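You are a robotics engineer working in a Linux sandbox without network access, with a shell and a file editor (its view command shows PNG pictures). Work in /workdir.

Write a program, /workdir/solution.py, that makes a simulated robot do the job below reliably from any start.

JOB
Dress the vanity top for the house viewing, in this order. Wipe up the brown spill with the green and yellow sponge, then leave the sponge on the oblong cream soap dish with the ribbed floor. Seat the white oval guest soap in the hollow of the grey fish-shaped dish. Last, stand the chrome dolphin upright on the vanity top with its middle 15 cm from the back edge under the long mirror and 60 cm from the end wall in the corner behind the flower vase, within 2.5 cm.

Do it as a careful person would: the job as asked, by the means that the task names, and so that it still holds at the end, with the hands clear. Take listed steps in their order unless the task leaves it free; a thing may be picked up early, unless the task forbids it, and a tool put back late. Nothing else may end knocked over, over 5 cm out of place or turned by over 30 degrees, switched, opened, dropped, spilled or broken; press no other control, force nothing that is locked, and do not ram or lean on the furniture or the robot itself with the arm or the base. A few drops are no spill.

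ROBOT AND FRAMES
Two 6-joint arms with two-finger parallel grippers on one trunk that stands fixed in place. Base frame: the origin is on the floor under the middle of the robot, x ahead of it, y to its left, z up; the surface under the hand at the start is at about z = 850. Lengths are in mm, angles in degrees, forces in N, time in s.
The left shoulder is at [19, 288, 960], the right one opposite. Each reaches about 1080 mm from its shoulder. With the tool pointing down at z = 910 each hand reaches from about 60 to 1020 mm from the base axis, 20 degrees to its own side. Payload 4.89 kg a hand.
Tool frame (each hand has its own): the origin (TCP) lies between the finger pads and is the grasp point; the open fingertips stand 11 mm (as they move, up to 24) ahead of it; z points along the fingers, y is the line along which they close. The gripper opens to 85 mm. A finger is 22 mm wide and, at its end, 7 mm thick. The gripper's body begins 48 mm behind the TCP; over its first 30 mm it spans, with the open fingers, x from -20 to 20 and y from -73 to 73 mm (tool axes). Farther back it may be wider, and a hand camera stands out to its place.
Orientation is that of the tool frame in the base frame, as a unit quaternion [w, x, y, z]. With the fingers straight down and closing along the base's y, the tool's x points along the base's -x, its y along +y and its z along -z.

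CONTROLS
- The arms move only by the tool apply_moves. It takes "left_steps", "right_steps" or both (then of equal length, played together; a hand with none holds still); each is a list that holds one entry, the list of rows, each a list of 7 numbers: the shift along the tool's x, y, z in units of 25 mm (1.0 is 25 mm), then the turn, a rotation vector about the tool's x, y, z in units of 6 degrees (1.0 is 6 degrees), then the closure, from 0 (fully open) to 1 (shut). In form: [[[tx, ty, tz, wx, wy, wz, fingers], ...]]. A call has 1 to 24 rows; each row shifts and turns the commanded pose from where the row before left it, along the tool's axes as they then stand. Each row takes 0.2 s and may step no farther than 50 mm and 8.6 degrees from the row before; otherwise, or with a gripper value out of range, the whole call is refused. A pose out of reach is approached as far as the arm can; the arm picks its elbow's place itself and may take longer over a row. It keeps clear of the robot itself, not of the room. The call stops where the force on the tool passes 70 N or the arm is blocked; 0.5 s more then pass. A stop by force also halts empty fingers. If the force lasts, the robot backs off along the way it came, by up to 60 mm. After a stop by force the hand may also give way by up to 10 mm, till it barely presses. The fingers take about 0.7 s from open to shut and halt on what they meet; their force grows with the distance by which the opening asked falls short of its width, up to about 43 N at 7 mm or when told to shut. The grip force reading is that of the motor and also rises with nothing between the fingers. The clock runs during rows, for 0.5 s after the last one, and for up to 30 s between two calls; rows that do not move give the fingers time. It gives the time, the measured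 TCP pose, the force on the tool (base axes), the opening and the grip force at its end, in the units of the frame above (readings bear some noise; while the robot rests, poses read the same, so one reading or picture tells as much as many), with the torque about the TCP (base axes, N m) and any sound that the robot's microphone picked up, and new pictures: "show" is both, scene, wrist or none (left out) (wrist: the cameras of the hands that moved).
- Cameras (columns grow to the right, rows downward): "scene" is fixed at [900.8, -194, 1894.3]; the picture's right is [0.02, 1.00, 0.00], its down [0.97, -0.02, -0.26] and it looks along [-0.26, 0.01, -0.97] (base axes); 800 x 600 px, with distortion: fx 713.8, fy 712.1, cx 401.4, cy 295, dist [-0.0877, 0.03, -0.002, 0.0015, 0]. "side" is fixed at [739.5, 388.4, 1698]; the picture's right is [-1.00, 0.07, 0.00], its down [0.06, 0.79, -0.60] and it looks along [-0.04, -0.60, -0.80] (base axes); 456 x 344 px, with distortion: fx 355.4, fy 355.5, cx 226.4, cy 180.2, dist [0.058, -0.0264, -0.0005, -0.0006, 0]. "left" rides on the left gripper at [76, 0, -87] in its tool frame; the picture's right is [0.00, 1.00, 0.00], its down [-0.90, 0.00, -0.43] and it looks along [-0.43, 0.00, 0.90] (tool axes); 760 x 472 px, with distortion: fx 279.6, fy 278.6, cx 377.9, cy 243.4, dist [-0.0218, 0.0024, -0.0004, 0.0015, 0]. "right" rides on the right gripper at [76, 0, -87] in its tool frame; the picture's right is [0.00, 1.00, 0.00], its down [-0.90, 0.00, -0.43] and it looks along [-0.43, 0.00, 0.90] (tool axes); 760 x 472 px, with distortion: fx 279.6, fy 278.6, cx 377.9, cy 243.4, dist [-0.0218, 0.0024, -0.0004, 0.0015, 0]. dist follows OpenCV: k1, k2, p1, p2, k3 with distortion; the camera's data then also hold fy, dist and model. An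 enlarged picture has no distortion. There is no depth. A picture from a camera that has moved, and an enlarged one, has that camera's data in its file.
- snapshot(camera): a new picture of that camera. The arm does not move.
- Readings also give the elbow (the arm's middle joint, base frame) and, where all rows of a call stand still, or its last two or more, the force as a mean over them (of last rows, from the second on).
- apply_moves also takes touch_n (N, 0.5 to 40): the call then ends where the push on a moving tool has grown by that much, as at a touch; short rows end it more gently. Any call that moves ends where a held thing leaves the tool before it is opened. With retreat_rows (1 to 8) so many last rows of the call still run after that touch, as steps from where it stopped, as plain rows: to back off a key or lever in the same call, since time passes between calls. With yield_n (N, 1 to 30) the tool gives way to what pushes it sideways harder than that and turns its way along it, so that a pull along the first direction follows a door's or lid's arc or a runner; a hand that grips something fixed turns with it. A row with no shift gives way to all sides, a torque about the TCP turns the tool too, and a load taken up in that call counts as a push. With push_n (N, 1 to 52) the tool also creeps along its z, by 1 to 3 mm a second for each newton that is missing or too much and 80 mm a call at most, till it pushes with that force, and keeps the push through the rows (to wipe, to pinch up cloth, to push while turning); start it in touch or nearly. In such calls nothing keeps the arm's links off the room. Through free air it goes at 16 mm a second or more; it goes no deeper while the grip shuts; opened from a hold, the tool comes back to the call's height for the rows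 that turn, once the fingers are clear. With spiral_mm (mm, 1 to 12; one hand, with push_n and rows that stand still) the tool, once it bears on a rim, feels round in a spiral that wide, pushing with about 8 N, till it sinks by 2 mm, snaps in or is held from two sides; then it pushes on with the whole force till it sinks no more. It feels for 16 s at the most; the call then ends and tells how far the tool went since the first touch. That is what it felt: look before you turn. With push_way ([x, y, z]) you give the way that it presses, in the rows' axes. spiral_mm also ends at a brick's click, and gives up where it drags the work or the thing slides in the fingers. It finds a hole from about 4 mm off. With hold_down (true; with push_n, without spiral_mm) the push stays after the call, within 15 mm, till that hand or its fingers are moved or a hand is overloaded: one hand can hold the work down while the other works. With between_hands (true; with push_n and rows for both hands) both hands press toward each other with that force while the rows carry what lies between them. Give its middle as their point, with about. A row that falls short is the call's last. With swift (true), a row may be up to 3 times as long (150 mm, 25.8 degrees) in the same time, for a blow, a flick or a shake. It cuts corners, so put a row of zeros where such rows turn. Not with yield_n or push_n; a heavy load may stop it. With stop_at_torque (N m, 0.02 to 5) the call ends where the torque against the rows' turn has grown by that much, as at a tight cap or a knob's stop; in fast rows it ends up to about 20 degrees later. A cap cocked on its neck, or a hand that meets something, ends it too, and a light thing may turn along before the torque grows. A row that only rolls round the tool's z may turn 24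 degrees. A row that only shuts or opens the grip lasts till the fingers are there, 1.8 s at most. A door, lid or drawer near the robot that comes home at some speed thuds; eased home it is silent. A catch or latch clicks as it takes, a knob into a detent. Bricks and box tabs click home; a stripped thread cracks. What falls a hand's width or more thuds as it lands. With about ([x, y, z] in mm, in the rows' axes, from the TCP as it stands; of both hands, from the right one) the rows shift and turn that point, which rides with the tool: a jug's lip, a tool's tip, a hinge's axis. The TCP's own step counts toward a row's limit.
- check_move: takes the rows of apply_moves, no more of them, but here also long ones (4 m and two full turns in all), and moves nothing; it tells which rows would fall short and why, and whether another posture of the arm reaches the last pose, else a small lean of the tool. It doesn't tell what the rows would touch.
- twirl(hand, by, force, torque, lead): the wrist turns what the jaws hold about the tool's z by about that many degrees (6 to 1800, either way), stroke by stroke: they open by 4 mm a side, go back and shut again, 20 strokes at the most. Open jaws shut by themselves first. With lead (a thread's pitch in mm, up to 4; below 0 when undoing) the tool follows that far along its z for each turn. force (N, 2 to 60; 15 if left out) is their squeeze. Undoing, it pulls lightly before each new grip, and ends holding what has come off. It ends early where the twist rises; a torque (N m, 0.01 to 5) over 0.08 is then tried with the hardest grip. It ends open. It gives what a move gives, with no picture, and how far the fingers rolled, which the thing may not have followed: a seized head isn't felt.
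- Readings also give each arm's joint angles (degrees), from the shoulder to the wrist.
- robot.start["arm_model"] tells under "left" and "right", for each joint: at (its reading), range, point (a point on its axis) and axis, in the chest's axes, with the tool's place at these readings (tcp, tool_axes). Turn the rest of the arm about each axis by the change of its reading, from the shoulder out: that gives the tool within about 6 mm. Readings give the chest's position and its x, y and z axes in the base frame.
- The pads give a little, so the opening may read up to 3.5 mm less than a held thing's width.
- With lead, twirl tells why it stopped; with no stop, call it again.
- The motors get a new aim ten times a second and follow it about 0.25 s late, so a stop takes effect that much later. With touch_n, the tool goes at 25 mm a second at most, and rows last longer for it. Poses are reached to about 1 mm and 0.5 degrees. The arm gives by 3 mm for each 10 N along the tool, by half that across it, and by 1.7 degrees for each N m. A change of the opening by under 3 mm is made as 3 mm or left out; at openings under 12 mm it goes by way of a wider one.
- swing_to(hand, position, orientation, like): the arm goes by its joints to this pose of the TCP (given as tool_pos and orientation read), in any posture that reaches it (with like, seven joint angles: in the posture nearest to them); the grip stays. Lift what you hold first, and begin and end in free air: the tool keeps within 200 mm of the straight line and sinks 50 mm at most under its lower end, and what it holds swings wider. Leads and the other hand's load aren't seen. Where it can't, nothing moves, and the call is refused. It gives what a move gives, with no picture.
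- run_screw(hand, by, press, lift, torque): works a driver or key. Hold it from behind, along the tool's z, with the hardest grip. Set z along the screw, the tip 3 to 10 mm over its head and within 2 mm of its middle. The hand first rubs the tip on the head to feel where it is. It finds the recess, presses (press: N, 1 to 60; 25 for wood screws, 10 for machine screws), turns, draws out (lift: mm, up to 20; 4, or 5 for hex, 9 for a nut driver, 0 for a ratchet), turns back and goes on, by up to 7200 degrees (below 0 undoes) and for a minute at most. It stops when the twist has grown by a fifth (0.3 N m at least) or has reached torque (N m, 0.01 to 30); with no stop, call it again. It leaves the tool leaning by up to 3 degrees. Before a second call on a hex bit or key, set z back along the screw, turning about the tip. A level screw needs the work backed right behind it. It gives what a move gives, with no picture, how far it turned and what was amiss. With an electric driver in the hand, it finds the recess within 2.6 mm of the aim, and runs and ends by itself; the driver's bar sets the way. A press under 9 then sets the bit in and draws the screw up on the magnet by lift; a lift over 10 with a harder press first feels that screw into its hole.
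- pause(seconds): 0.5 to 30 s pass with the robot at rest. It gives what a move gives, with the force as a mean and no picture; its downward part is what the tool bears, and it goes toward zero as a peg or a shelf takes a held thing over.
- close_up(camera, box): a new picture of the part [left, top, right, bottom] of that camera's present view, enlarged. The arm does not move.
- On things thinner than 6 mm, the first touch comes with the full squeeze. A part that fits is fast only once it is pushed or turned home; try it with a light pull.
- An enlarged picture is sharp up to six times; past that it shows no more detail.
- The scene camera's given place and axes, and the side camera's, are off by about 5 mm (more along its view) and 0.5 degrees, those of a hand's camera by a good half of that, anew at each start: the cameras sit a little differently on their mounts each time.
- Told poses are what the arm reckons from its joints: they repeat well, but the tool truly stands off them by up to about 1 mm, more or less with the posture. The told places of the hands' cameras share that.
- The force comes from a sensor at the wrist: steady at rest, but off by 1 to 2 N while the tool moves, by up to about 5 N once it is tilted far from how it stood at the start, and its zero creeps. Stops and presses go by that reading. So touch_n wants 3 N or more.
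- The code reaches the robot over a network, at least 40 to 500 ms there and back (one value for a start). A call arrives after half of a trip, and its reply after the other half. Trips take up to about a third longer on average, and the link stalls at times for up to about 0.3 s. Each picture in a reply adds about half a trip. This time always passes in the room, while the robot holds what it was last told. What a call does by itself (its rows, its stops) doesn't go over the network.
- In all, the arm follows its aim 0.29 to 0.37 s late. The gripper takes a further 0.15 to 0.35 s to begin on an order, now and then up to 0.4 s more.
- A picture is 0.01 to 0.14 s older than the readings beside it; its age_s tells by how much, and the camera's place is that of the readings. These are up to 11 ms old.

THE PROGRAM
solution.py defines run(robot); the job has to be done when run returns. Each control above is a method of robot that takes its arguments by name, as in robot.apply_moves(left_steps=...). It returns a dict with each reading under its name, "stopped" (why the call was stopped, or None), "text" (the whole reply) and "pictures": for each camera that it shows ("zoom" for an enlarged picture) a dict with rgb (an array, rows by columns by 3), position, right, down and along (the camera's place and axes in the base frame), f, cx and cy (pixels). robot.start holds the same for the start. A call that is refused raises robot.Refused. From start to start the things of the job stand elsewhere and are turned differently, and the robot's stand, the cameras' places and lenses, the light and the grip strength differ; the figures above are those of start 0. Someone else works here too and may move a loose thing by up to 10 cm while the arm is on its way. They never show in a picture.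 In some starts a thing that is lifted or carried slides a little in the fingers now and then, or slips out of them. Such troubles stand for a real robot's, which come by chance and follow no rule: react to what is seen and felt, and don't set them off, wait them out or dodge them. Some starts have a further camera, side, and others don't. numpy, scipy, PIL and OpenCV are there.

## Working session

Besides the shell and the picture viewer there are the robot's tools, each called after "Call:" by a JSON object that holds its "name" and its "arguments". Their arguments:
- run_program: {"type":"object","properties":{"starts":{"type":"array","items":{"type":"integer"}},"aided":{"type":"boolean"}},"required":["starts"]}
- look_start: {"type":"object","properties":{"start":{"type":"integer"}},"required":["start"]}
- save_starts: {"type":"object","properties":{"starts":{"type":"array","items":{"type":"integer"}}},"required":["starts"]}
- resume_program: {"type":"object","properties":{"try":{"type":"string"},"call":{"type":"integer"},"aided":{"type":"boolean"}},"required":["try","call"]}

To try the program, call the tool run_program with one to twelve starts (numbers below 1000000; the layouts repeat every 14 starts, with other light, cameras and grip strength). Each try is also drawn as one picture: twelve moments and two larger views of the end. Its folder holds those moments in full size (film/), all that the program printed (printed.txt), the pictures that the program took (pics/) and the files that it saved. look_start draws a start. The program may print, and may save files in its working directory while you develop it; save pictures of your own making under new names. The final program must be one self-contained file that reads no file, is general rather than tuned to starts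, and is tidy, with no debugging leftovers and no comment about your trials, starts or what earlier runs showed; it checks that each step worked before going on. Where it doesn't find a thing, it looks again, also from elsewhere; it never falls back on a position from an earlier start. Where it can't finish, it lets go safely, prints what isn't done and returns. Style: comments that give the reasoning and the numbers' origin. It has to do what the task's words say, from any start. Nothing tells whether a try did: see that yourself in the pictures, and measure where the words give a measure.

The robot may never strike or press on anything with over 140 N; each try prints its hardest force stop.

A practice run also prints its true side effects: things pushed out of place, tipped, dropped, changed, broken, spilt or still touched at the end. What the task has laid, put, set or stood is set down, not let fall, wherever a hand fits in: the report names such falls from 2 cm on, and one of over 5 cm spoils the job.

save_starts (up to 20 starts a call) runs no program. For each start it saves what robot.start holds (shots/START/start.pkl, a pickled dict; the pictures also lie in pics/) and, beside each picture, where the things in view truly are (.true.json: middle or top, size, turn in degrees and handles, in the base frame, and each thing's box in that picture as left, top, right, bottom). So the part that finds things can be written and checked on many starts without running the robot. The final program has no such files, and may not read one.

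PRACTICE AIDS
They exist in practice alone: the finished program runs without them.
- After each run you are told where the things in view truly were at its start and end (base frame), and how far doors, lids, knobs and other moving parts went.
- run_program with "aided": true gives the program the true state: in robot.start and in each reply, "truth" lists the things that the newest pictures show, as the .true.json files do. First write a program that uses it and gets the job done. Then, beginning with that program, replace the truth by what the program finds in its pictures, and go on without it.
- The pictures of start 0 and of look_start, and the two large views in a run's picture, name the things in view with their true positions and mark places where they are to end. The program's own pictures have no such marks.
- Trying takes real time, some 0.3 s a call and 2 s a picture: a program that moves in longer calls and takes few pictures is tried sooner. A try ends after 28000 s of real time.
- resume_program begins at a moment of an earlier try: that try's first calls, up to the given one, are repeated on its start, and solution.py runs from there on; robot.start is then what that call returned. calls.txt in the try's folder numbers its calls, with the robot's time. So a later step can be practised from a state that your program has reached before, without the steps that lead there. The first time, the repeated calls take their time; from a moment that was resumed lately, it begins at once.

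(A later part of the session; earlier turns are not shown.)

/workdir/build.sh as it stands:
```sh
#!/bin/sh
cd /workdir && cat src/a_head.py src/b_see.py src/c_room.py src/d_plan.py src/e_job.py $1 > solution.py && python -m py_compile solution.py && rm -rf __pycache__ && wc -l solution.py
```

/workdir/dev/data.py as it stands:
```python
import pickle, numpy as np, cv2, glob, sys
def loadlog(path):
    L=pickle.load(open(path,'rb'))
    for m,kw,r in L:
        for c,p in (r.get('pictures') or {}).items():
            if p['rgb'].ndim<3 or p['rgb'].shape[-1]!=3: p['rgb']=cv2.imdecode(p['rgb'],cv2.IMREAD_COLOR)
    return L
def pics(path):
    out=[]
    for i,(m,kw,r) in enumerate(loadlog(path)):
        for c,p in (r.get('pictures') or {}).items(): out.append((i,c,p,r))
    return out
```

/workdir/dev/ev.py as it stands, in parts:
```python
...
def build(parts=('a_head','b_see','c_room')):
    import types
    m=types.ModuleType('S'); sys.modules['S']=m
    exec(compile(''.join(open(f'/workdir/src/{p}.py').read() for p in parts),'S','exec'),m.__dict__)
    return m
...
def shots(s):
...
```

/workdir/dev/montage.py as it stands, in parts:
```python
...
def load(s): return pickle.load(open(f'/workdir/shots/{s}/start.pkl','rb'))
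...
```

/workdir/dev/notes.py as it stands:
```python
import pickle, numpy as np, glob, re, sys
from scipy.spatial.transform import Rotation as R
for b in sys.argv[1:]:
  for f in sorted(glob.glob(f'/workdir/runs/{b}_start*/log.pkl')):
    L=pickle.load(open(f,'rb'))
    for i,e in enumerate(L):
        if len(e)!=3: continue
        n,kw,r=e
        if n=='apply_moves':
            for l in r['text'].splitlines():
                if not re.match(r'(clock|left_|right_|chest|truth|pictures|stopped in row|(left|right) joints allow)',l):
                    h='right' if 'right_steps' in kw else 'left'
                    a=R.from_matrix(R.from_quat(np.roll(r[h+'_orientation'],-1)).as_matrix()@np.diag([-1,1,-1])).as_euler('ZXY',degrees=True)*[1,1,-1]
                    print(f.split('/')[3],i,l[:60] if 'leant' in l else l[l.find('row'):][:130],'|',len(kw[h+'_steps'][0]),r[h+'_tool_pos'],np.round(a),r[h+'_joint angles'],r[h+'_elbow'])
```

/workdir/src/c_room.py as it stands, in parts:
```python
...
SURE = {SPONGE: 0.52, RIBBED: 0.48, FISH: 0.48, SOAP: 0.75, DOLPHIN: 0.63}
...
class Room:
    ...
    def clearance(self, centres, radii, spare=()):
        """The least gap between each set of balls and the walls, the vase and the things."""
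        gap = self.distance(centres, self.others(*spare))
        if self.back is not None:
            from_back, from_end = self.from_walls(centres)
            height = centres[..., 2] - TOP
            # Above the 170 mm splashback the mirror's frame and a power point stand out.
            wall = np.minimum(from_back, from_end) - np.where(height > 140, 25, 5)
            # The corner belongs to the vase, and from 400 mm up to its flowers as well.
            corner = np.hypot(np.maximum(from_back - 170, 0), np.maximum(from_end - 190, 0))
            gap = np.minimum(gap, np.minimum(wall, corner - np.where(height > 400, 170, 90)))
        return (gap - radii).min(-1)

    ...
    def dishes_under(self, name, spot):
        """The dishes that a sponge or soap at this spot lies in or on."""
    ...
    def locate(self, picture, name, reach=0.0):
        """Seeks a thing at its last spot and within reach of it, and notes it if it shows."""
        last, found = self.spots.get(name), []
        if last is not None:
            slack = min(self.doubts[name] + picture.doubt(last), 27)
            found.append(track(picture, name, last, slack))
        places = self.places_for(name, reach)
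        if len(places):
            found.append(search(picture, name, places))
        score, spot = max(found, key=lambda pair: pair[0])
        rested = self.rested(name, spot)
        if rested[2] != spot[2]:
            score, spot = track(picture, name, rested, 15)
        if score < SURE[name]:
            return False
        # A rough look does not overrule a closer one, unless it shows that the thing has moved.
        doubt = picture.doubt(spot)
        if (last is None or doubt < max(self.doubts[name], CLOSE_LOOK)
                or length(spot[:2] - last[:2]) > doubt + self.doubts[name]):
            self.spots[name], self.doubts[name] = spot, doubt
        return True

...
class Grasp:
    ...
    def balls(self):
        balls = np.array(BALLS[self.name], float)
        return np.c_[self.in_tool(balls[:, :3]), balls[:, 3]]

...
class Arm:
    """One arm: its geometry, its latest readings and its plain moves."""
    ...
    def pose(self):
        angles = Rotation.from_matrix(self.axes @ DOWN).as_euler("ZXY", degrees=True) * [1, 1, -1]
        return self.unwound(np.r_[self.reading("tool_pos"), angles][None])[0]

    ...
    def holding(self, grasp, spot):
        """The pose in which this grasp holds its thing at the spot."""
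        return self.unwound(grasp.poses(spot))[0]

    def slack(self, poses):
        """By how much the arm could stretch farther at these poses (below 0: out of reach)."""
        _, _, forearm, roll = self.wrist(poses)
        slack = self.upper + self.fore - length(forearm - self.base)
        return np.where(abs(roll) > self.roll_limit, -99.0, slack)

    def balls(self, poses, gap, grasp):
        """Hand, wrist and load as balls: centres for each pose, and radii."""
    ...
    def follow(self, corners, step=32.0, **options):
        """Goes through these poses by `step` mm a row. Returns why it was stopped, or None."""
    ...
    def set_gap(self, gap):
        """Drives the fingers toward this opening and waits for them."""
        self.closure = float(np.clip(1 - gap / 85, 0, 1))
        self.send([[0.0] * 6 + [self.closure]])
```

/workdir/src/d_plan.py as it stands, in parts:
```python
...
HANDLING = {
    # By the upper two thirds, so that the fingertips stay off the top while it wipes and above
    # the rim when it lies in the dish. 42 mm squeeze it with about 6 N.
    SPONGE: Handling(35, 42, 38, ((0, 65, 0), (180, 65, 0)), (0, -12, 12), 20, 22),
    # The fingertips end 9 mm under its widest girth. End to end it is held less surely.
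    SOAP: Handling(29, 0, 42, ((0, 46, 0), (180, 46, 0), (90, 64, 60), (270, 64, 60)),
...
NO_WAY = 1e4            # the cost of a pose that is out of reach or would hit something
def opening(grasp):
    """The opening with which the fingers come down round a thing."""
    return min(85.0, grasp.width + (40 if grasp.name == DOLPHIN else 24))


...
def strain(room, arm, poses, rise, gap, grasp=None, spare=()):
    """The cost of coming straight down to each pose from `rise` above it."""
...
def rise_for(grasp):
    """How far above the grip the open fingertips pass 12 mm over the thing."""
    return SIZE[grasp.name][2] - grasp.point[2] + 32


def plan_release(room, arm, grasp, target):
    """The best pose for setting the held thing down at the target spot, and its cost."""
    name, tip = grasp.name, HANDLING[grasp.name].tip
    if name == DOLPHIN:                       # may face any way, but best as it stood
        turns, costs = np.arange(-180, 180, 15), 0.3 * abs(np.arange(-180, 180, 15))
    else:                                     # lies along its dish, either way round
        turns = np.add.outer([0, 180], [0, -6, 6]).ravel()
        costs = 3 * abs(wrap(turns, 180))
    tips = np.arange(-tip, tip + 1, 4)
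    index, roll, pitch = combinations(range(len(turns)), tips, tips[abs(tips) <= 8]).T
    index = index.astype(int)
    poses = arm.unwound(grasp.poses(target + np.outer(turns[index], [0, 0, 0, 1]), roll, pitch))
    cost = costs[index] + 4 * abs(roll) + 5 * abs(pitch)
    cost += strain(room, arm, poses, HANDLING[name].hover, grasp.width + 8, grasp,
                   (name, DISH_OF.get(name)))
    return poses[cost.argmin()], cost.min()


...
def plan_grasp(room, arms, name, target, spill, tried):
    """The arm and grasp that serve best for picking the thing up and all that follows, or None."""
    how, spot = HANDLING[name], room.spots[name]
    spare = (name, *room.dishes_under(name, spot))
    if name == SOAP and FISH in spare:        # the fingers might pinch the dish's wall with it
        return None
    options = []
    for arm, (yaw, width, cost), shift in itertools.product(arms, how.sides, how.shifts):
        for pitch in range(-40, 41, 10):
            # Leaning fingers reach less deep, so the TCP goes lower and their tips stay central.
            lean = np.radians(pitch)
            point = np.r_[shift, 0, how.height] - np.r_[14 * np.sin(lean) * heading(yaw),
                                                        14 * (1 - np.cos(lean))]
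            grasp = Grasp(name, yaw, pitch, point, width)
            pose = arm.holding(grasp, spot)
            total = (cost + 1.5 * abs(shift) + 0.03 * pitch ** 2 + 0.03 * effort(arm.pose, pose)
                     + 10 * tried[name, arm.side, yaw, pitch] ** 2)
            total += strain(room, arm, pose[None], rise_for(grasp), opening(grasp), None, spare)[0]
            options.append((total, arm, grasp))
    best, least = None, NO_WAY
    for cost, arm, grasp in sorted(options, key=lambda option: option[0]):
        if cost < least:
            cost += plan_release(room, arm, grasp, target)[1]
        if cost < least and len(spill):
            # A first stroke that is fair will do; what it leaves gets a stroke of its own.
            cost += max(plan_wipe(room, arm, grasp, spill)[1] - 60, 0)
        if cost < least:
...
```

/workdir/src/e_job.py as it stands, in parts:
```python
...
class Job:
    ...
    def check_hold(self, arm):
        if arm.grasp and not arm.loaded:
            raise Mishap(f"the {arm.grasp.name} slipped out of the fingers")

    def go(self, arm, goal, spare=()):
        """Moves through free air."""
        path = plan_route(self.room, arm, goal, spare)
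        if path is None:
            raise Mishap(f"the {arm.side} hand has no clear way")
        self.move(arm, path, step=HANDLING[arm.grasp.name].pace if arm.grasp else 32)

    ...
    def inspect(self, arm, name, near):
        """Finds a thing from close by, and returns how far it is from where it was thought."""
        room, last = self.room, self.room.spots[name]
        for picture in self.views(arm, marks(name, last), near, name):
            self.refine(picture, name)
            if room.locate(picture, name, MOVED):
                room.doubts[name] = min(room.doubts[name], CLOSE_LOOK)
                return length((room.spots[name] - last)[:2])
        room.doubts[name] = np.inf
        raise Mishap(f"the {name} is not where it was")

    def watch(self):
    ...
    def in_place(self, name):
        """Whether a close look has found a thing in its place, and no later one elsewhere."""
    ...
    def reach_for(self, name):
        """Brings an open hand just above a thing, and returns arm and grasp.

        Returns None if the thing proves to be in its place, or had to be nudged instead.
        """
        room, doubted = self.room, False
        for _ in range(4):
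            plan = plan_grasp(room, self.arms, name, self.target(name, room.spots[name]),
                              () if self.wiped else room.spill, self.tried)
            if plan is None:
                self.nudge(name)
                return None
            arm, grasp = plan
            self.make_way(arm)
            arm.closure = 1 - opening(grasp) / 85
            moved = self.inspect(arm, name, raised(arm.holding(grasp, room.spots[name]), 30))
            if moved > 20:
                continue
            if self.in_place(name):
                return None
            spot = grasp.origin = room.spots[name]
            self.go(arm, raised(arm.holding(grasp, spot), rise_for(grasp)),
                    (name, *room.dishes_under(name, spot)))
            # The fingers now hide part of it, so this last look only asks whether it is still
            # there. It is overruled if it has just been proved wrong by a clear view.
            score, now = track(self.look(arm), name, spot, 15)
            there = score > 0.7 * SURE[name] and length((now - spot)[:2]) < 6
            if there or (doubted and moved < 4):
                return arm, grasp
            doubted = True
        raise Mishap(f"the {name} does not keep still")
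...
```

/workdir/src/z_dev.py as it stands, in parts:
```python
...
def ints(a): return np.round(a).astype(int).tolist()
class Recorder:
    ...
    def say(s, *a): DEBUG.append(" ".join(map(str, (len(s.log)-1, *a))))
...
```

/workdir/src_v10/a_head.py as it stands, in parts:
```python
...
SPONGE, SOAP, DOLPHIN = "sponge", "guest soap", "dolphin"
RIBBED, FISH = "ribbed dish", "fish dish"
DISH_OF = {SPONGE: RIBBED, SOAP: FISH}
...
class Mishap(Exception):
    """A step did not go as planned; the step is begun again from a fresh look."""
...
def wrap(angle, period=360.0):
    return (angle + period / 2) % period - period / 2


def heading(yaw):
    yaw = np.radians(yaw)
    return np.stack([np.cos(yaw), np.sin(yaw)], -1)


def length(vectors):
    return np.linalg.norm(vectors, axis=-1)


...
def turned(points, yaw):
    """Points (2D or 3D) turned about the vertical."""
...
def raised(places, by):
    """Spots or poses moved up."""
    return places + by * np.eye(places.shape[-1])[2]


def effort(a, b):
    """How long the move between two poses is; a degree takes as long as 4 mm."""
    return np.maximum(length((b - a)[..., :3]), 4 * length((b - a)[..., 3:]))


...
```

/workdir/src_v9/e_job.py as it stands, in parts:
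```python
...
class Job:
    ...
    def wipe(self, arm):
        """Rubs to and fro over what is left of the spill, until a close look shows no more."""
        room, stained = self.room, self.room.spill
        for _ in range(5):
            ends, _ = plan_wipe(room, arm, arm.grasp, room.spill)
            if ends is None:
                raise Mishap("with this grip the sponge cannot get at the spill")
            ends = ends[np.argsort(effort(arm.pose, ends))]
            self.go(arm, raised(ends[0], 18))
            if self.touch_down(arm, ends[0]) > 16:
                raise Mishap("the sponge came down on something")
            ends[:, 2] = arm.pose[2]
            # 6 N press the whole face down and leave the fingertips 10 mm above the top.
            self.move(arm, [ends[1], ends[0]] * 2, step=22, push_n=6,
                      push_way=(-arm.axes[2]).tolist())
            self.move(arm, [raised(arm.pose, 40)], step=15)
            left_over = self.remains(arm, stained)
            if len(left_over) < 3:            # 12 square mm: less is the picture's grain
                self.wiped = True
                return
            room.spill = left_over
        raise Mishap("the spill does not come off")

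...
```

View /workdir/dev/a.png

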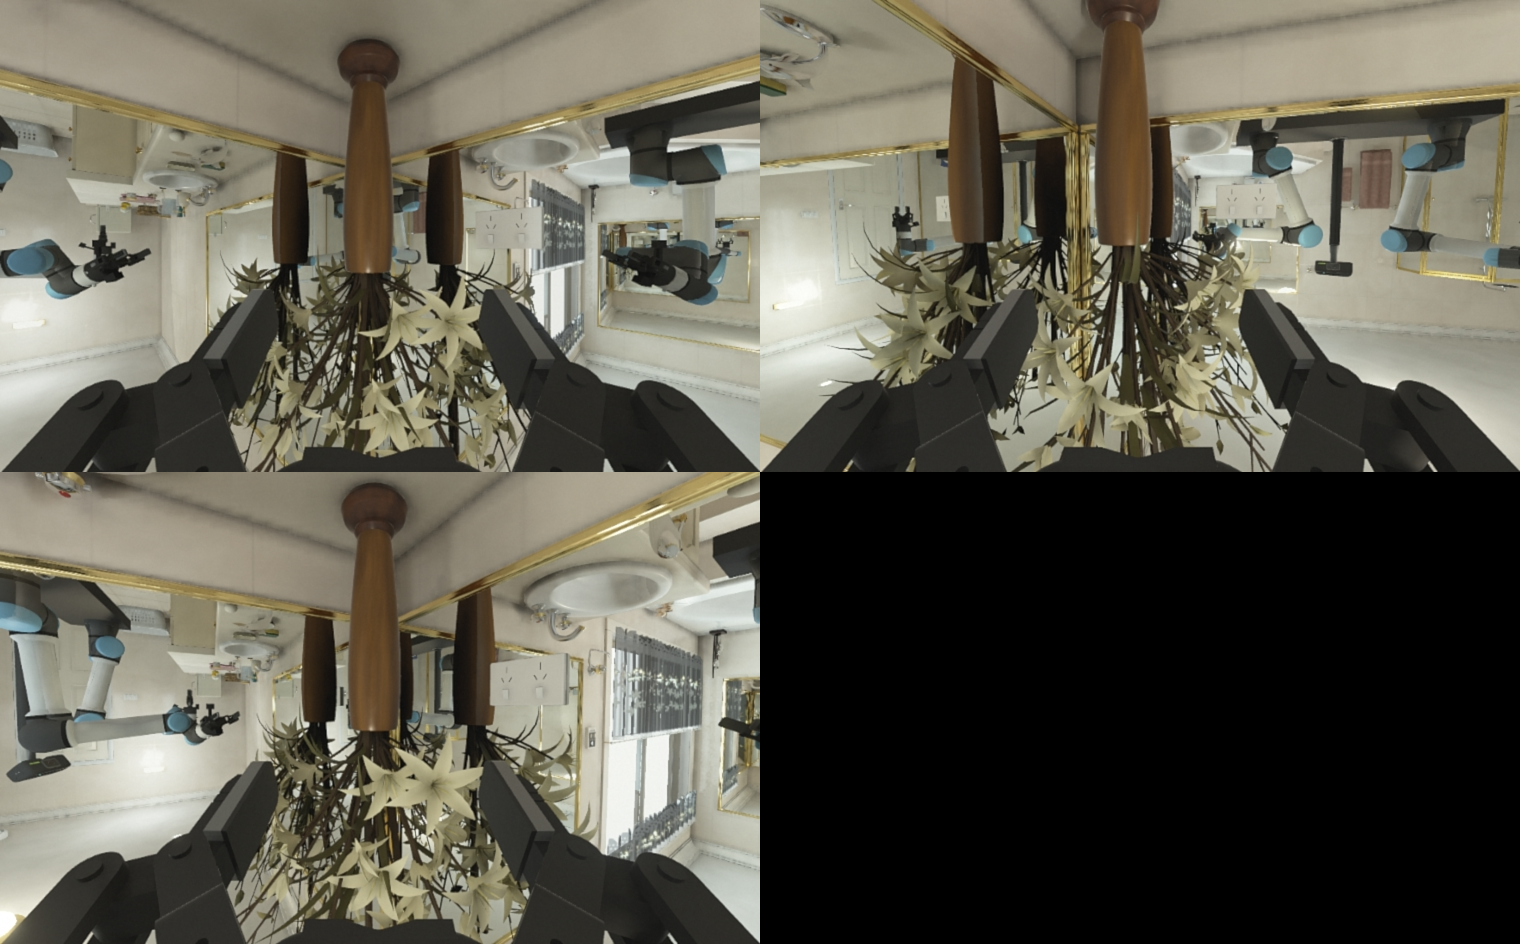

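```bash
cd /workdir/dev && python - <<'EOF'
import json, numpy as np, cv2
np.set_printoptions(suppress=True)
C={k:json.load(open(f'../runs/013_start64/pics/{k}_right.json')) for k in('005','008','012')}
def ray(k,u,v):
    c=C[k]; K=np.array([[c['f'],0,c['cx']],[0,c['fy'],c['cy']],[0,0,1]])
    x,y=cv2.undistortPoints(np.array([[[u,v]]],float),K,np.array(c['dist']))[0,0]
    d=x*np.array(c['right'])+y*np.array(c['down'])+np.array(c['along']); return np.array(c['position']),d/np.linalg.norm(d)
def tri(*obs):
    A=np.zeros((3,3));b=np.zeros(3);R=[ray(*o) for o in obs]
    for p,d in R: M=np.eye(3)-np.outer(d,d);A+=M;b+=M@p
    x=np.linalg.solve(A,b); return x.round(),[round(np.linalg.norm(np.cross(x-p,d))) for p,d in R],'r',round(np.hypot(x[0]-915,x[1]+865))
print('mouth',tri(('005',368,271),('008',363,244),('012',372,258)))
print('big lily',tri(('005',455,320),('012',435,313)))
print('small lily',tri(('005',405,325),('012',385,305)))
print('upper lily',tri(('005',392,412),('012',378,420)))
print('upper lily3',tri(('005',392,412),('012',378,420),('008',335,400)))
for k in C:
    im=cv2.imread(f'../runs/013_start64/pics/{k}_right.png'); c=C[k]; K=np.array([[c['f'],0,c['cx']],[0,c['fy'],c['cy']],[0,0,1]])
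    im=cv2.resize(im,None,fx=2,fy=2,interpolation=cv2.INTER_CUBIC)
    for z,r,col in((1330,170,(0,0,255)),(1330,250,(255,0,0))):
        a=np.radians(np.arange(0,360,2)); P=np.c_[915+r*np.cos(a),-865+r*np.sin(a),0*a+z]
        L=(P-c['position'])@np.array([c['right'],c['down'],c['along']]).T
        for u,v in cv2.projectPoints(L,np.zeros(3),np.zeros(3),K,np.array(c['dist']))[0][:,0]: cv2.circle(im,(int(2*u),int(2*v)),1,col,-1)
    C[k]['im']=im[420:944,400:1160][::-1,::-1]
cv2.imwrite('a.png',np.vstack([np.hstack([C['005']['im'],C['008']['im']]),np.hstack([C['012']['im'],C['012']['im']*0])]))
EOF
```

```text
mouth (array([ 910., -867., 1331.]), [2, 2, 2], 'r', 5)
big lily (array([ 871., -624., 1389.]), [1, 1], 'r', 244)
small lily (array([ 829., -689., 1394.]), [6, 6], 'r', 196)
upper lily (array([ 831., -715., 1569.]), [12, 12], 'r', 172)
upper lily3 (array([1001., -940., 1743.]), [52, 40, 33], 'r', 114)
```

View /workdir/dev/a.png

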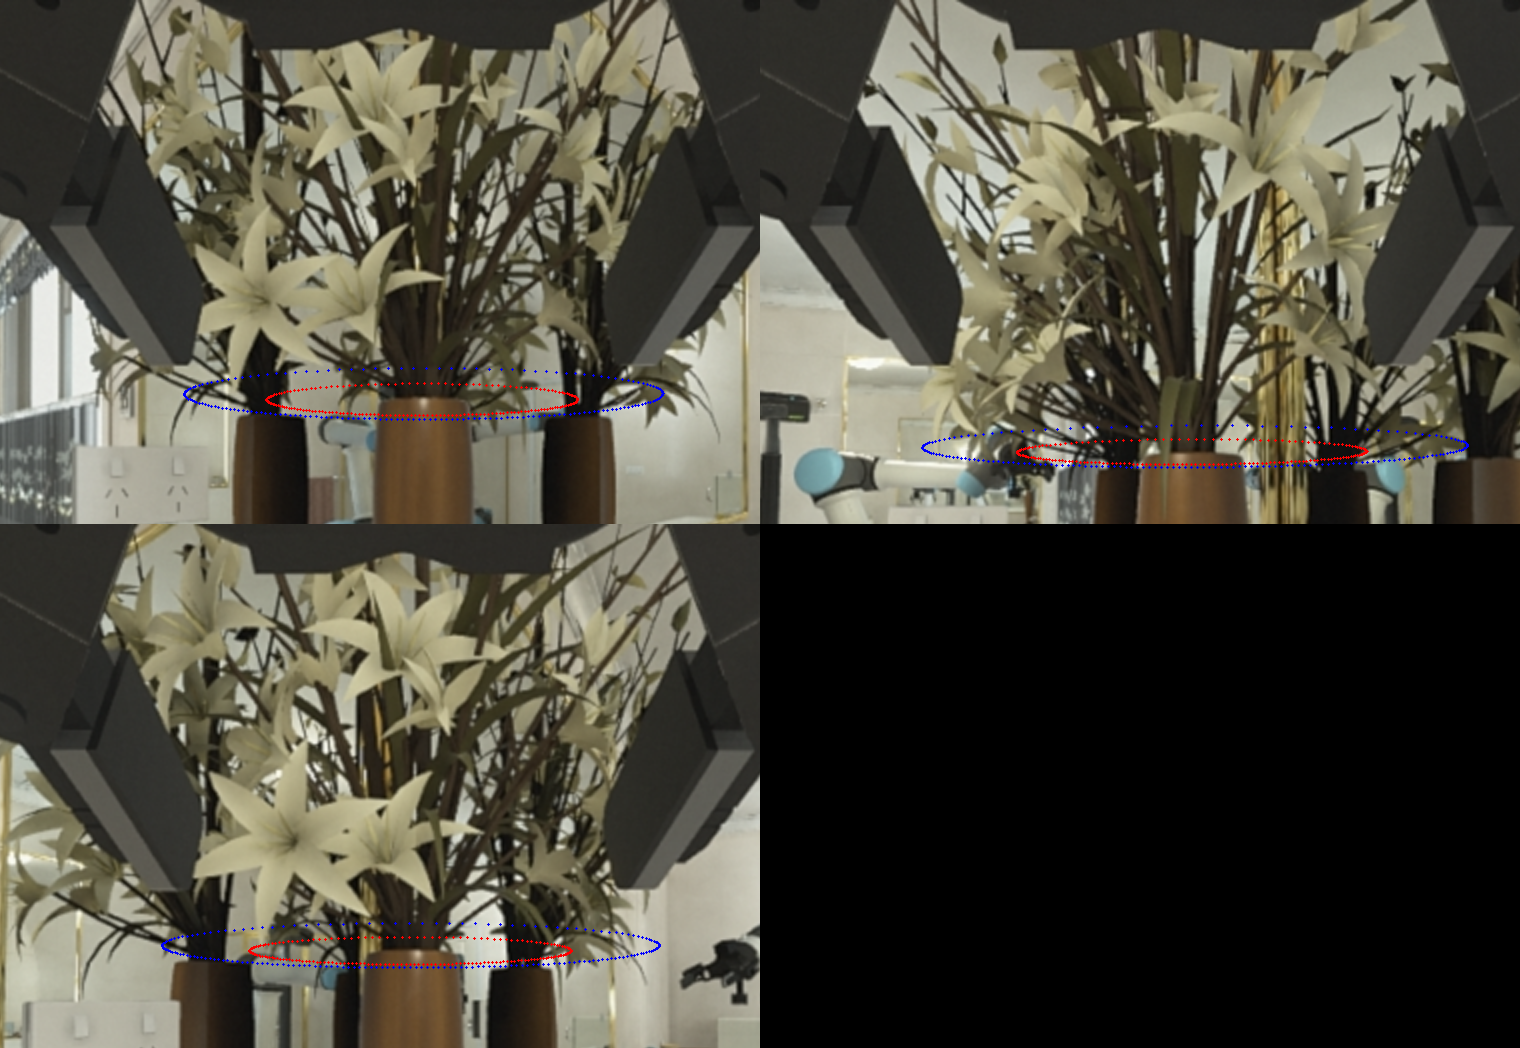

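```bash
cd /workdir/dev && cat > corner.py <<'EOF'
from ev import *
import glob, sys
S=build(('a_head','b_see','c_room','d_plan','e_job'))
from scipy.spatial.transform import Rotation as Rot
S.mount_error=lambda *a: np.zeros(3); S.Picture=lambda *a: None
class F: pass
out=[]
for b in sys.argv[1:]:
  for f in sorted(glob.glob(f'/workdir/runs/{b}_start*/log.pkl')):
    L=pickle.load(open(f,'rb'))
    if len(L[0])!=3: continue
    st=int(f.split('start')[-1].split('/')[0])%14; v=next(shots(st))[-1]
    fk=F(); fk.start=L[0][2]; arm=S.Arm(fk,'right'); prev=L[0][2]
    for i,(n,kw,r) in enumerate(L):
        if n=='apply_moves' and 'right_steps' in kw:
            p=np.array(prev['right_tool_pos']);R=Rot.from_quat(np.roll(prev['right_orientation'],-1)); P=[]
            for row in [[0]*7]+kw['right_steps'][0]:
                p=p+R.apply(np.array(row[:3])*25);R=R*Rot.from_rotvec(np.array(row[3:6])*6,degrees=True)
                P.append(np.r_[p,Rot.from_matrix(R.as_matrix()@S.DOWN).as_euler('ZXY',degrees=True)*[1,1,-1]])
            c,rad=arm.balls(np.array(P),85,None); c=c[:,:7].reshape(-1,3)
            out.append((f.split('/')[3],i,'leant' in r['text'],np.c_[v[0]+250-c[:,0],c[:,1]-(v[1]-850),c[:,2]-850]))
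        if 'right_tool_pos' in r: prev=r
pickle.dump(out,open('/tmp/corner.pkl','wb'))
EOF
python corner.py 006 007 008 009 010 011 012 && python - <<'EOF'
import pickle, numpy as np
out=pickle.load(open('/tmp/corner.pkl','rb'))
def box(c,b,e,h): return np.linalg.norm(np.maximum(np.c_[c[:,0]-b,c[:,1]-e,h-c[:,2]],0),axis=1)-48
def cyl(c,r,h): return np.hypot(np.maximum(np.hypot(np.maximum(c[:,0]-165,0),np.maximum(c[:,1]-185,0))-r,0),np.maximum(h-c[:,2],0))-48
for name,fn in(('cyl 300 470',lambda c:cyl(c,300,470)),('box 320 490 470',lambda c:box(c,320,490,470))):
    rows=sorted(((fn(c).min(),run,i,hit,c[fn(c).argmin()].round()) for run,i,hit,c in out),key=lambda t:t[0])
    print(name,'calls under 0:',sum(r[0]<0 for r in rows),'of',len(rows))
    for r in rows[:14]+[r for r in rows[14:] if r[3]]: print('  %.0f'%r[0],*r[1:])
EOF
```

```text
cyl 300 470 calls under 0: 225 of 2988
  -48 006_start11 59 False [251. 463. 478.]
  -48 006_start11 61 False [241. 462. 500.]
  -48 006_start6 47 False [311. 422. 474.]
  -48 006_start6 49 False [309. 421. 474.]
  -48 006_start6 59 False [249. 471. 501.]
  -48 006_start6 61 False [248. 470. 502.]
  -48 006_start8 46 False [336. 431. 480.]
  -48 006_start8 48 True [346. 403. 492.]
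  -48 006_start9 48 False [344. 407. 491.]
  -48 006_start9 50 False [345. 408. 491.]
  -48 007_start20 59 False [318. 427. 499.]
  -48 007_start20 61 False [267. 467. 491.]
  -48 008_start25 72 False [270. 464. 471.]
  -48 008_start30 79 False [272. 465. 470.]
  -48 011_start64 108 True [345. 403. 490.]
  -48 011_start64 110 True [344. 403. 490.]
  -48 012_start68 160 True [311. 445. 492.]
box 320 490 470 calls under 0: 265 of 2988
  -48 006_start11 59 False [251. 463. 478.]
  -48 006_start11 61 False [241. 462. 500.]
  -48 006_start12 62 False [311. 463. 470.]
  -48 006_start13 62 False [303. 463. 478.]
  -48 006_start2 61 False [304. 463. 478.]
  -48 006_start6 47 False [293. 472. 474.]
  -48 006_start6 49 False [290. 472. 474.]
  -48 006_start6 59 False [259. 472. 478.]
  -48 006_start6 61 False [248. 470. 502.]
  -48 007_start20 59 False [299. 477. 499.]
  -48 007_start20 61 False [267. 467. 491.]
  -48 007_start20 73 False [280. 477. 470.]
  -48 008_start23 84 False [318. 463. 474.]
  -48 008_start23 86 False [317. 464. 476.]
  -48 012_start68 160 True [251. 485. 475.]
  -39 011_start64 110 True [329. 454. 490.]
  -38 011_start64 108 True [330. 454. 490.]
  -38 006_start8 48 True [330. 454. 492.]
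```

```bash
cd /workdir && python - <<'EOF'
def sub(path, old, new):
    s = open(path).read()
    assert s.count(old) == 1, (path, old, s.count(old))
    open(path, "w").write(s.replace(old, new))
sub("src/c_room.py", '''            # The corner belongs to the vase, and from 400 mm up to its flowers as well.
            corner = np.hypot(np.maximum(from_back - 170, 0), np.maximum(from_end - 190, 0))
            gap = np.minimum(gap, np.minimum(wall, corner - np.where(height > 400, 170, 90)))
''', '''            # The corner belongs to the vase. Its lilies begin 465 mm up and spread 300 mm from
            # its axis (triangulated from two views).
            corner = np.hypot(np.maximum(from_back - 165, 0), np.maximum(from_end - 185, 0))
            lilies = np.hypot(np.maximum(corner - 300, 0), np.maximum(465 - height, 0))
            gap = np.min([gap, wall, corner - 90, lilies], 0)
''')
EOF
./build.sh; cd dev; python - <<'EOF'
from ev import *
S=build(('a_head','b_see','c_room','d_plan','e_job'))
from scipy.spatial.transform import Rotation as Rot
S.mount_error=lambda *a: np.zeros(3); S.Picture=lambda *a: None
np.set_printoptions(suppress=True,linewidth=200,precision=1)
class F: pass
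for run,i,j in(('012_start60',52,50),('012_start63',145,144)):
    L=pickle.load(open(f'../runs/{run}/log.pkl','rb')); fk=F(); fk.start=L[0][2]; arm=S.Arm(fk,'right'); prev=L[j][2]
    p=np.array(prev['right_tool_pos']);R=Rot.from_quat(np.roll(prev['right_orientation'],-1)); P=[]
    for row in L[i][1]['right_steps'][0]:
        p=p+R.apply(np.array(row[:3])*25);R=R*Rot.from_rotvec(np.array(row[3:6])*6,degrees=True)
        P.append(np.r_[p,Rot.from_matrix(R.as_matrix()@S.DOWN).as_euler('ZXY',degrees=True)*[1,1,-1]])
    P=np.array(P); print(P[[0,min(14,len(P)-1),-1]]); print(arm.slack(P)); arm.reply=L[i][2]; print('at end',arm.pose,arm.slack(arm.pose[None]),arm.upper,arm.fore)
    print([l for l in L[i][2]['text'].splitlines() if 'reach' in l])
EOF
```

```text
1248 solution.py
[[819.4 -42.1 964.4 -95.1   0.2  -1.2]
 [804.5 -10.6 951.8  10.3   0.1 -12.7]
 [865.6   9.6 914.   78.    0.  -20. ]]
[ 43.1  45.7  47.4  48.   47.6  46.3  44.   40.8  36.9  32.5  27.6  22.5  10.2  -1.9 -13.6 -24.6 -34.8 -43.9 -51.7 -58.1 -63.  -66.2 -67.8 -67.6]
at end [795.6 -13.1 955.7   2.9   0.1 -11.8] [0.] 425.0257165030597 392.0110974076395
['right hand out of reach, approached as far as the arm can: row 15 (row 15: joint 3 at its end (1 is at the shoulder); short by 9.0 mm and 8.0 degrees)']
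[[ 933.  -499.9  975.2   -2.3   -0.2   -0.1]
 [ 933.  -499.9 1020.    -2.3   -0.2   -0.1]
 [ 933.  -499.9 1020.    -2.3   -0.2   -0.1]]
[ 8.3  4.6  0.9 -3.  -7.1]
at end [ 931.2 -499.7 1007.7   -2.3   -0.2    0.1] [0.1] 424.9941349815614 392.0314131788773
['right hand out of reach, approached as far as the arm can: row 5 (row 5: joint 3 at its end (1 is at the shoulder); short by 12.0 mm and 0.0 degrees)']
```

```bash
cd /workdir && grep -h -E "^(46|47|49|51) loc .* sponge" runs/012_start60/debug.txt | cut -c1-120; python - <<'EOF'
def sub(path, old, new):
    s = open(path).read()
    assert s.count(old) == 1, (path, old, s.count(old))
    open(path, "w").write(s.replace(old, new))
sub("src/c_room.py", '''        if score < SURE[name]:
            return False
''', '''        if score < SURE[name]:
            return False
        if last is not None and name != DOLPHIN:          # alike at both ends: keep to the same one
            spot[3] = last[3] + wrap(spot[3] - last[3], 180)
''')
sub("src/d_plan.py", '''def plan_release(room, arm, grasp, target):
''', '''def grip_strain(room, arm, grasp):
    """The cost of bringing the open hand down round the thing where it now lies."""
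    spot = room.spots[grasp.name]
    dishes = room.dishes_under(grasp.name, spot)
    if grasp.name == SOAP and FISH in dishes:             # would pinch the dish's wall with it
        return NO_WAY
    return strain(room, arm, arm.holding(grasp, spot)[None], rise_for(grasp), opening(grasp),
                  spare=(grasp.name, *dishes))[0]


def plan_release(room, arm, grasp, target):
''')
sub("src/d_plan.py", '''    spare = (name, *room.dishes_under(name, spot))
    if name == SOAP and FISH in spare:        # the fingers might pinch the dish's wall with it
        return None
''', '')
sub("src/d_plan.py", '''            pose = arm.holding(grasp, spot)
            total = (cost + 1.5 * abs(shift) + 0.03 * pitch ** 2 + 0.03 * effort(arm.pose, pose)
                     + 10 * tried[name, arm.side, yaw, pitch] ** 2)
            total += strain(room, arm, pose[None], rise_for(grasp), opening(grasp), None, spare)[0]
''', '''            total = (cost + 1.5 * abs(shift) + 0.03 * pitch ** 2 + grip_strain(room, arm, grasp)
                     + 0.03 * effort(arm.pose, arm.holding(grasp, spot))
                     + 10 * tried[name, arm.side, yaw, pitch] ** 2)
''')
sub("src/d_plan.py", '''    cost += strain(room, arm, poses, HANDLING[name].hover, grasp.width + 8, grasp,
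                   (name, DISH_OF.get(name)))
''', '''    cost += strain(room, arm, poses, max(HANDLING[name].hover, rise_for(grasp)), grasp.width + 8,
                   grasp, (name, DISH_OF.get(name)))
''')
sub("src/e_job.py", '''        for _ in range(4):
            plan = plan_grasp''', '''        for _ in range(5):
            plan = plan_grasp''')
sub("src/e_job.py", '''            if moved > 20:
                continue
            if self.in_place(name):
                return None
''', '''            if self.in_place(name):
                return None
            if moved > 20 or grip_strain(room, arm, grasp) >= NO_WAY:
                continue
''')
sub("src/e_job.py", '''        """Finds a thing from close by, and returns how far it is from where it was thought."""''',
'''        """Finds a thing from close by. Returns how far it had moved, in mm or else degrees."""''')
sub("src/e_job.py", '''                return length((room.spots[name] - last)[:2])
        room.doubts[name] = np.inf
        raise Mishap(f"the {name} is not where it was")
''', '''                change = room.spots[name] - last
                return max(length(change[:2]), abs(wrap(change[3])) / 2)
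        room.doubts[name] = np.inf
        raise Mishap(f"no close view of the {name} was to be had")
''')
sub("src/e_job.py", '''Returns how far it had moved, in mm or else degrees."""''', '''Returns how far it had moved (2 degrees count as 1 mm)."""''')
EOF
./build.sh && awk 'length > 100 {print FILENAME": "FNR": "length}' src/[a-e]_*.py; cd dev && export OMP_NUM_THREADS=1 OPENBLAS_NUM_THREADS=1 && (timeout 570 python dry.py 0,1,2 > /tmp/d1.txt 2>&1 & timeout 570 python dry.py 3,4,5 > /tmp/d2.txt 2>&1; wait); cat /tmp/d1.txt /tmp/d2.txt | cut -c1-220
```

```text
46 loc right sponge MISS t 0.50 e16,-3,6 s 0.52 e17,-15,3 | map e15,-3,-1 dinf
46 loc right sponge ok t 0.67 e7,-3,-0 s 0.55 e4,-15,0 t 0.55 e4,-15,1 | map e4,-15,1 d6.4
46 loc right sponge ok t 0.55 e4,-15,1 | map e4,-15,1 d6.4
46 loc right sponge ok t 0.53 e13,-15,-1 | map e4,-15,1 d6.4
47 loc scene sponge ok t 0.52 e18,-15,3 | map e4,-15,1 d6.4
49 loc right sponge MISS t 0.35 e4,-15,1 s 0.36 e8,-15,8 | map e4,-15,1 d6.4
51 loc right sponge ok t 0.68 e5,-15,1 s 0.69 e5,-15,1 | map e5,-15,1 d3.7
1257 solution.py
0/0 : ['l0/10', 'r0/0', 'r180/10'] high [46, 48, 20] rows 288 7s []
1/0 : ['r0/20', 'r0/0', 'r180/10'] high [46, 48, 20] rows 317 8s []
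2/0 : ['l180/0', 'r0/0', 'r180/10'] high [46, 42, 20] rows 306 10s []
3/0 : ['l0/-30', 'r0/-20', 'r180/10'] high [46, 52, 20] rows 285 11s []
4/0 : ['r180/30', 'r0/0', 'r180/10'] high [46, 48, 20] rows 345 9s []
5/0 : ['r0/20', 'r0/-10', 'r180/10'] high [46, 50, 20] rows 355 8s []
6/0 : ['l0/-20', 'r180/0', 'r180/10'] high [46, 48, 20] rows 325 9s []
7/0 : ['l0/30', 'r0/20', 'r180/10'] high [49, 48, 20] rows 323 9s []
8/0 : ['r0/10', 'r180/0', 'r180/10'] high [46, 48, 20] rows 297 7s []
9/0 : ['l0/0', 'r180/10', 'r180/10'] high [46, 48, 20] rows 297 6s []
10/0 : ['l180/0', 'r180/0', 'r180/10'] high [44, 48, 20] rows 338 8s []
11/0 : ['l180/0', 'r90/20', 'r180/10'] high [46, 48, 20] rows 289 7s []
12/0 : ['l0/-10', 'r0/-20', 'r180/10'] high [46, 48, 20] rows 349 14s []
13/0 : ['r0/0', 'r180/0', 'r180/10'] high [46, 48, 20] rows 325 10s []
10/5 fish dish [40  3]: ['l180/0', 'r180/10', 'r180/10'] high [44, 67, 20] rows 318 8s []
```

```bash
cd /workdir && cat > src/z_fault2.py <<'EOF'

# ---- development: drop the soap on the sloping wall of its dish, until it has stayed there once
_put = Job.put
def _faulty_put(job, arm):
    name = arm.grasp.name
    rng = job.__dict__.setdefault("rng", np.random.default_rng(int(abs(job.robot.start["left_tool_pos"][0]) * 10)))
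    if name != SOAP or job.__dict__.get("dropped"):
        return _put(job, arm)
    job.dropped = True
    job.inspect(arm, FISH, raised(plan_release(job.room, arm, arm.grasp, job.target(name, None))[0], 38))
    target = job.target(name, None)
    sign = -np.sign(heading(target[3])[0])
    target[:2] += turned([sign * rng.uniform(34, 44), rng.uniform(-8, 8)], target[3])
    target[2] += 30
    pose = plan_release(job.room, arm, arm.grasp, target)[0]
    job.go(arm, raised(pose, 8), (FISH,)); arm.follow([pose])
    job.robot.say("INJECT drop", ints(target))
    arm.set_gap(arm.grasp.width + 12)
    arm.follow([raised(arm.pose, 40)], 12)
    arm.set_gap(0)
    job.check_hold(arm)
Job.put = _faulty_put
EOF
./build.sh "src/z_dev.py src/z_fault2.py"
```

```text
1362 solution.py
```

Call:
{"name": "run_program", "arguments": {"starts": [71,72,73,74,78], "aided": true}}

```text
start 71: the program ran to its end; ended at 685 s after 232 calls; force stops 0; side effects: none; picture: runs/014_start71/film.png
truly, at the start (base frame, mm): sponge middle [706.0, -10.0, 866.0]; soap dish middle [936.0, 0.0, 862.0], turned 32.0 degrees; guest soap middle [680.0, -546.0, 867.0], turned 56.0 degrees; spa dish top [896.0, -191.0, 854.0], turned 176.0 degrees; chrome dolphin middle [810.0, -450.0, 918.0], turned -180.0 degrees; vanity top top [780.0, -250.0, 850.0], turned -180.0 degrees
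truly, at the end (base frame, mm): sponge middle [938.0, 1.0, 880.0]; soap dish middle [936.0, 0.0, 862.0], turned 32.0 degrees; guest soap middle [888.0, -193.0, 871.0], turned 166.0 degrees; spa dish top [908.0, -192.0, 854.0], turned 176.0 degrees; chrome dolphin middle [810.0, -450.0, 918.0], turned -180.0 degrees; vanity top top [780.0, -250.0, 850.0], turned -180.0 degrees
truly, parts that move: window basin hot tap turns from 0 (shut) to 90 (open) degrees: 0 at the start, 0 to 0 on the way, 0 at the end; left power point switch turns from -10 (shut) to 10 (open) degrees: -10 at the start, -10 to -10 on the way, -10 at the end; right power point switch turns from -10 (shut) to 10 (open) degrees: -10 at the start, -10 to -10 on the way, -10 at the end; vanity top drawer slides from 0 (shut) to 293 (open) mm: 0 at the start, 0 to 0 on the way, 0 at the end; side basin cold tap turns from 0 (shut) to 90 (open) degrees: 0 at the start, 0 to 0 on the way, 0 at the end
Looking again, because the guest soap slipped out of the fingers.
Looking again, because no grip on the guest soap is clear and in reach.
Looking again, because no grip on the guest soap is clear and in reach.
Looking again, because no grip on the guest soap is clear and in reach.
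Looking again, because no grip on the guest soap is clear and in reach.
Looking again, because no grip on the guest soap is clear and in reach.
Looking again, because no grip on the guest soap is clear and in reach.
Looking again, because no grip on the guest soap is clear and in reach.
Looking again, because no grip on the guest soap is clear and in reach.
Looking again, because no grip on the guest soap is clear and in reach.
Looking again, because no grip on the guest soap is clear and in reach.
Looking again, because no grip on the guest soap is clear and in reach.
Not done: placing the guest soap, placing the dolphin

start 72: the program ran to its end; ended at 342 s after 148 calls; force stops 0; side effects: none; picture: runs/014_start72/film.png
truly, at the start (base frame, mm): sponge middle [586.0, 56.0, 866.0]; soap dish middle [756.0, 96.0, 862.0], turned -19.0 degrees; guest soap middle [831.0, -307.0, 867.0], turned 53.0 degrees; spa dish top [817.0, -95.0, 854.0], turned -49.0 degrees; chrome dolphin middle [624.0, -444.0, 918.0], turned -180.0 degrees; vanity top top [730.0, -200.0, 850.0], turned -180.0 degrees; fish soap dish middle [824.0, -103.0, 865.0], turned -49.0 degrees
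truly, at the end (base frame, mm): sponge middle [757.0, 96.0, 881.0]; soap dish middle [756.0, 96.0, 862.0], turned -19.0 degrees; guest soap middle [804.0, -86.0, 871.0], turned 119.0 degrees; spa dish top [817.0, -95.0, 854.0], turned -49.0 degrees; chrome dolphin middle [826.0, -452.0, 918.0], turned -179.0 degrees; vanity top top [730.0, -200.0, 850.0], turned -180.0 degrees
truly, parts that move: window basin hot tap turns from 0 (shut) to 90 (open) degrees: 0 at the start, 0 to 0 on the way, 0 at the end; vanity top drawer slides from 0 (shut) to 293 (open) mm: 0 at the start, 0 to 0 on the way, 0 at the end; side basin cold tap turns from 0 (shut) to 90 (open) degrees: 0 at the start, 0 to 0 on the way, 0 at the end
Looking again, because the guest soap slipped out of the fingers.
The spill is wiped up, and sponge, soap and dolphin are in their places.

start 73: the program ran to its end; ended at 234 s after 104 calls; force stops 0; side effects: none; picture: runs/014_start73/film.png
truly, at the start (base frame, mm): sponge middle [764.0, -19.0, 866.0]; soap dish middle [906.0, 18.0, 862.0], turned -66.0 degrees; guest soap middle [721.0, -380.0, 867.0], turned -79.0 degrees; spa dish top [897.0, -339.0, 854.0], turned 73.0 degrees; chrome dolphin middle [616.0, -507.0, 918.0], turned -180.0 degrees; vanity top top [730.0, -250.0, 850.0], turned -180.0 degrees
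truly, at the end (base frame, mm): sponge middle [906.0, 17.0, 880.0]; soap dish middle [906.0, 18.0, 862.0], turned -66.0 degrees; guest soap middle [894.0, -352.0, 871.0], turned -103.0 degrees; spa dish top [897.0, -339.0, 854.0], turned 73.0 degrees; chrome dolphin middle [829.0, -498.0, 918.0], turned 180.0 degrees; vanity top top [730.0, -250.0, 850.0], turned -180.0 degrees
truly, parts that move: window basin hot tap turns from 0 (shut) to 90 (open) degrees: 0 at the start, 0 to 0 on the way, 0 at the end; vanity top drawer slides from 0 (shut) to 293 (open) mm: 0 at the start, 0 to 0 on the way, 0 at the end; side basin cold tap turns from 0 (shut) to 90 (open) degrees: 0 at the start, 0 to 0 on the way, 0 at the end
Looking again, because the guest soap slipped out of the fingers.
The spill is wiped up, and sponge, soap and dolphin are in their places.

start 74: the program ran to its end; ended at 673 s after 233 calls; force stops 0; side effects: none; picture: runs/014_start74/film.png
truly, at the start (base frame, mm): sponge middle [749.0, 134.0, 866.0]; soap dish middle [947.0, 15.0, 862.0], turned -128.0 degrees; guest soap middle [730.0, -213.0, 867.0], turned 91.0 degrees; spa dish top [900.0, -150.0, 854.0], turned -17.0 degrees; chrome dolphin middle [816.0, -352.0, 918.0], turned 180.0 degrees; vanity top top [830.0, -200.0, 850.0], turned 180.0 degrees
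truly, at the end (base frame, mm): sponge middle [948.0, 15.0, 879.0]; soap dish middle [947.0, 15.0, 862.0], turned -128.0 degrees; guest soap middle [892.0, -141.0, 871.0], turned -179.0 degrees; spa dish top [903.0, -152.0, 854.0], turned -16.0 degrees; chrome dolphin middle [816.0, -352.0, 918.0], turned 180.0 degrees; vanity top top [830.0, -200.0, 850.0], turned 180.0 degrees
truly, parts that move: window basin hot tap turns from 0 (shut) to 90 (open) degrees: 0 at the start, 0 to 0 on the way, 0 at the end; left power point switch turns from -10 (shut) to 10 (open) degrees: -10 at the start, -10 to -10 on the way, -10 at the end; vanity top drawer slides from 0 (shut) to 293 (open) mm: 0 at the start, 0 to 0 on the way, 0 at the end; side basin cold tap turns from 0 (shut) to 90 (open) degrees: 0 at the start, 0 to 0 on the way, 0 at the end
Looking again, because the guest soap slipped out of the fingers.
Looking again, because no grip on the guest soap is clear and in reach.
Looking again, because no grip on the guest soap is clear and in reach.
Looking again, because no grip on the guest soap is clear and in reach.
Looking again, because no grip on the guest soap is clear and in reach.
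Looking again, because no grip on the guest soap is clear and in reach.
Looking again, because no grip on the guest soap is clear and in reach.
Looking again, because no grip on the guest soap is clear and in reach.
Looking again, because no grip on the guest soap is clear and in reach.
Looking again, because no grip on the guest soap is clear and in reach.
Looking again, because no grip on the guest soap is clear and in reach.
Looking again, because no grip on the guest soap is clear and in reach.
Not done: placing the guest soap, placing the dolphin

start 78: the program ran to its end; ended at 244 s after 97 calls; force stops 0; side effects: none; picture: runs/014_start78/film.png
truly, at the start (base frame, mm): sponge middle [890.0, -87.0, 866.0]; soap dish middle [778.0, 67.0, 862.0], turned 179.0 degrees; guest soap middle [682.0, -422.0, 867.0], turned 101.0 degrees; spa dish top [839.0, -264.0, 854.0], turned -90.0 degrees; chrome dolphin middle [773.0, -520.0, 918.0], turned 180.0 degrees; vanity top top [830.0, -200.0, 850.0], turned 180.0 degrees
truly, at the end (base frame, mm): sponge middle [778.0, 67.0, 880.0]; soap dish middle [778.0, 67.0, 862.0], turned 179.0 degrees; guest soap middle [842.0, -278.0, 871.0], turned 87.0 degrees; spa dish top [839.0, -265.0, 854.0], turned -90.0 degrees; chrome dolphin middle [927.0, -446.0, 918.0], turned 180.0 degrees; vanity top top [830.0, -200.0, 850.0], turned 180.0 degrees
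truly, parts that move: window basin hot tap turns from 0 (shut) to 90 (open) degrees: 0 at the start, 0 to 0 on the way, 0 at the end; left power point switch turns from -10 (shut) to 10 (open) degrees: -10 at the start, -10 to -10 on the way, -10 at the end; vanity top drawer slides from 0 (shut) to 293 (open) mm: 0 at the start, 0 to 0 on the way, 0 at the end; side basin cold tap turns from 0 (shut) to 90 (open) degrees: 0 at the start, 0 to 0 on the way, 0 at the end
Looking again, because the guest soap slipped out of the fingers.
The spill is wiped up, and sponge, soap and dolphin are in their places.
```

```bash
cd /workdir && for d in runs/014_start*; do echo "== $d"; grep -E -v " loc .* ok " $d/debug.txt | sed -n '/INJECT drop/,/reach_for dolphin/p' | grep -v survey | cut -c1-130 | head -16; done; python dev/notes.py 014
```

```text
== runs/014_start71
56 INJECT drop [855, -187, 884, 173]
57 [truth] guest soap [855, -188, 884, 171] -> [868, -189, 855, 173]
59 MISHAP in put the guest soap slipped out of the fingers
73 nudge guest soap
80 [truth] guest soap [868, -189, 855, 173] -> [880, -192, 854, 167]
80 [truth] fish dish [896, -191, 850, 176] -> [904, -192, 850, 176]
84 nudge guest soap
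95 nudge guest soap
106 nudge guest soap
117 nudge guest soap
128 nudge guest soap
139 nudge guest soap
150 nudge guest soap
152 MISHAP in nudge no grip on the guest soap is clear and in reach
160 MISHAP in nudge no grip on the guest soap is clear and in reach
168 MISHAP in nudge no grip on the guest soap is clear and in reach
== runs/014_start72
58 INJECT drop [781, -65, 884, 131]
59 [truth] guest soap [781, -64, 884, 130] -> [796, -82, 854, 120]
61 MISHAP in put the guest soap slipped out of the fingers
78 [truth] guest soap [796, -82, 854, 120] -> [804, -86, 854, 119]
82 nudge guest soap
93 nudge guest soap
104 nudge guest soap
115 nudge guest soap
126 nudge guest soap
130 nudge guest soap
136 reach_for dolphin right yaw 180 pitch 10 pt [2, 0, 112] last 0.82
== runs/014_start73
51 INJECT drop [881, -370, 884, 71]
52 [truth] guest soap [881, -371, 883, -106] -> [886, -363, 855, -92]
54 MISHAP in put the guest soap slipped out of the fingers
71 [truth] guest soap [886, -363, 855, -92] -> [894, -353, 854, -103]
75 nudge guest soap
86 nudge guest soap
92 reach_for dolphin right yaw 180 pitch 10 pt [2, 0, 112] last 0.78
== runs/014_start74
57 INJECT drop [859, -131, 884, 158]
58 [truth] guest soap [860, -132, 883, 158] -> [874, -139, 855, 170]
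60 MISHAP in put the guest soap slipped out of the fingers
74 nudge guest soap
81 [truth] guest soap [874, -139, 855, 170] -> [895, -143, 855, 180]
82 [truth] guest soap [895, -143, 855, 180] -> [891, -141, 854, -179]
85 nudge guest soap
96 nudge guest soap
107 nudge guest soap
118 nudge guest soap
129 nudge guest soap
140 nudge guest soap
151 nudge guest soap
153 MISHAP in nudge no grip on the guest soap is clear and in reach
161 MISHAP in nudge no grip on the guest soap is clear and in reach
169 MISHAP in nudge no grip on the guest soap is clear and in reach
== runs/014_start78
51 INJECT drop [839, -299, 884, 90]
52 [truth] guest soap [839, -301, 884, 101] -> [840, -289, 854, 93]
54 MISHAP in put the guest soap slipped out of the fingers
71 [truth] guest soap [840, -289, 854, 93] -> [841, -278, 854, 87]
75 nudge guest soap
81 reach_for dolphin right yaw 180 pitch 10 pt [2, 0, 112] last 0.84
```

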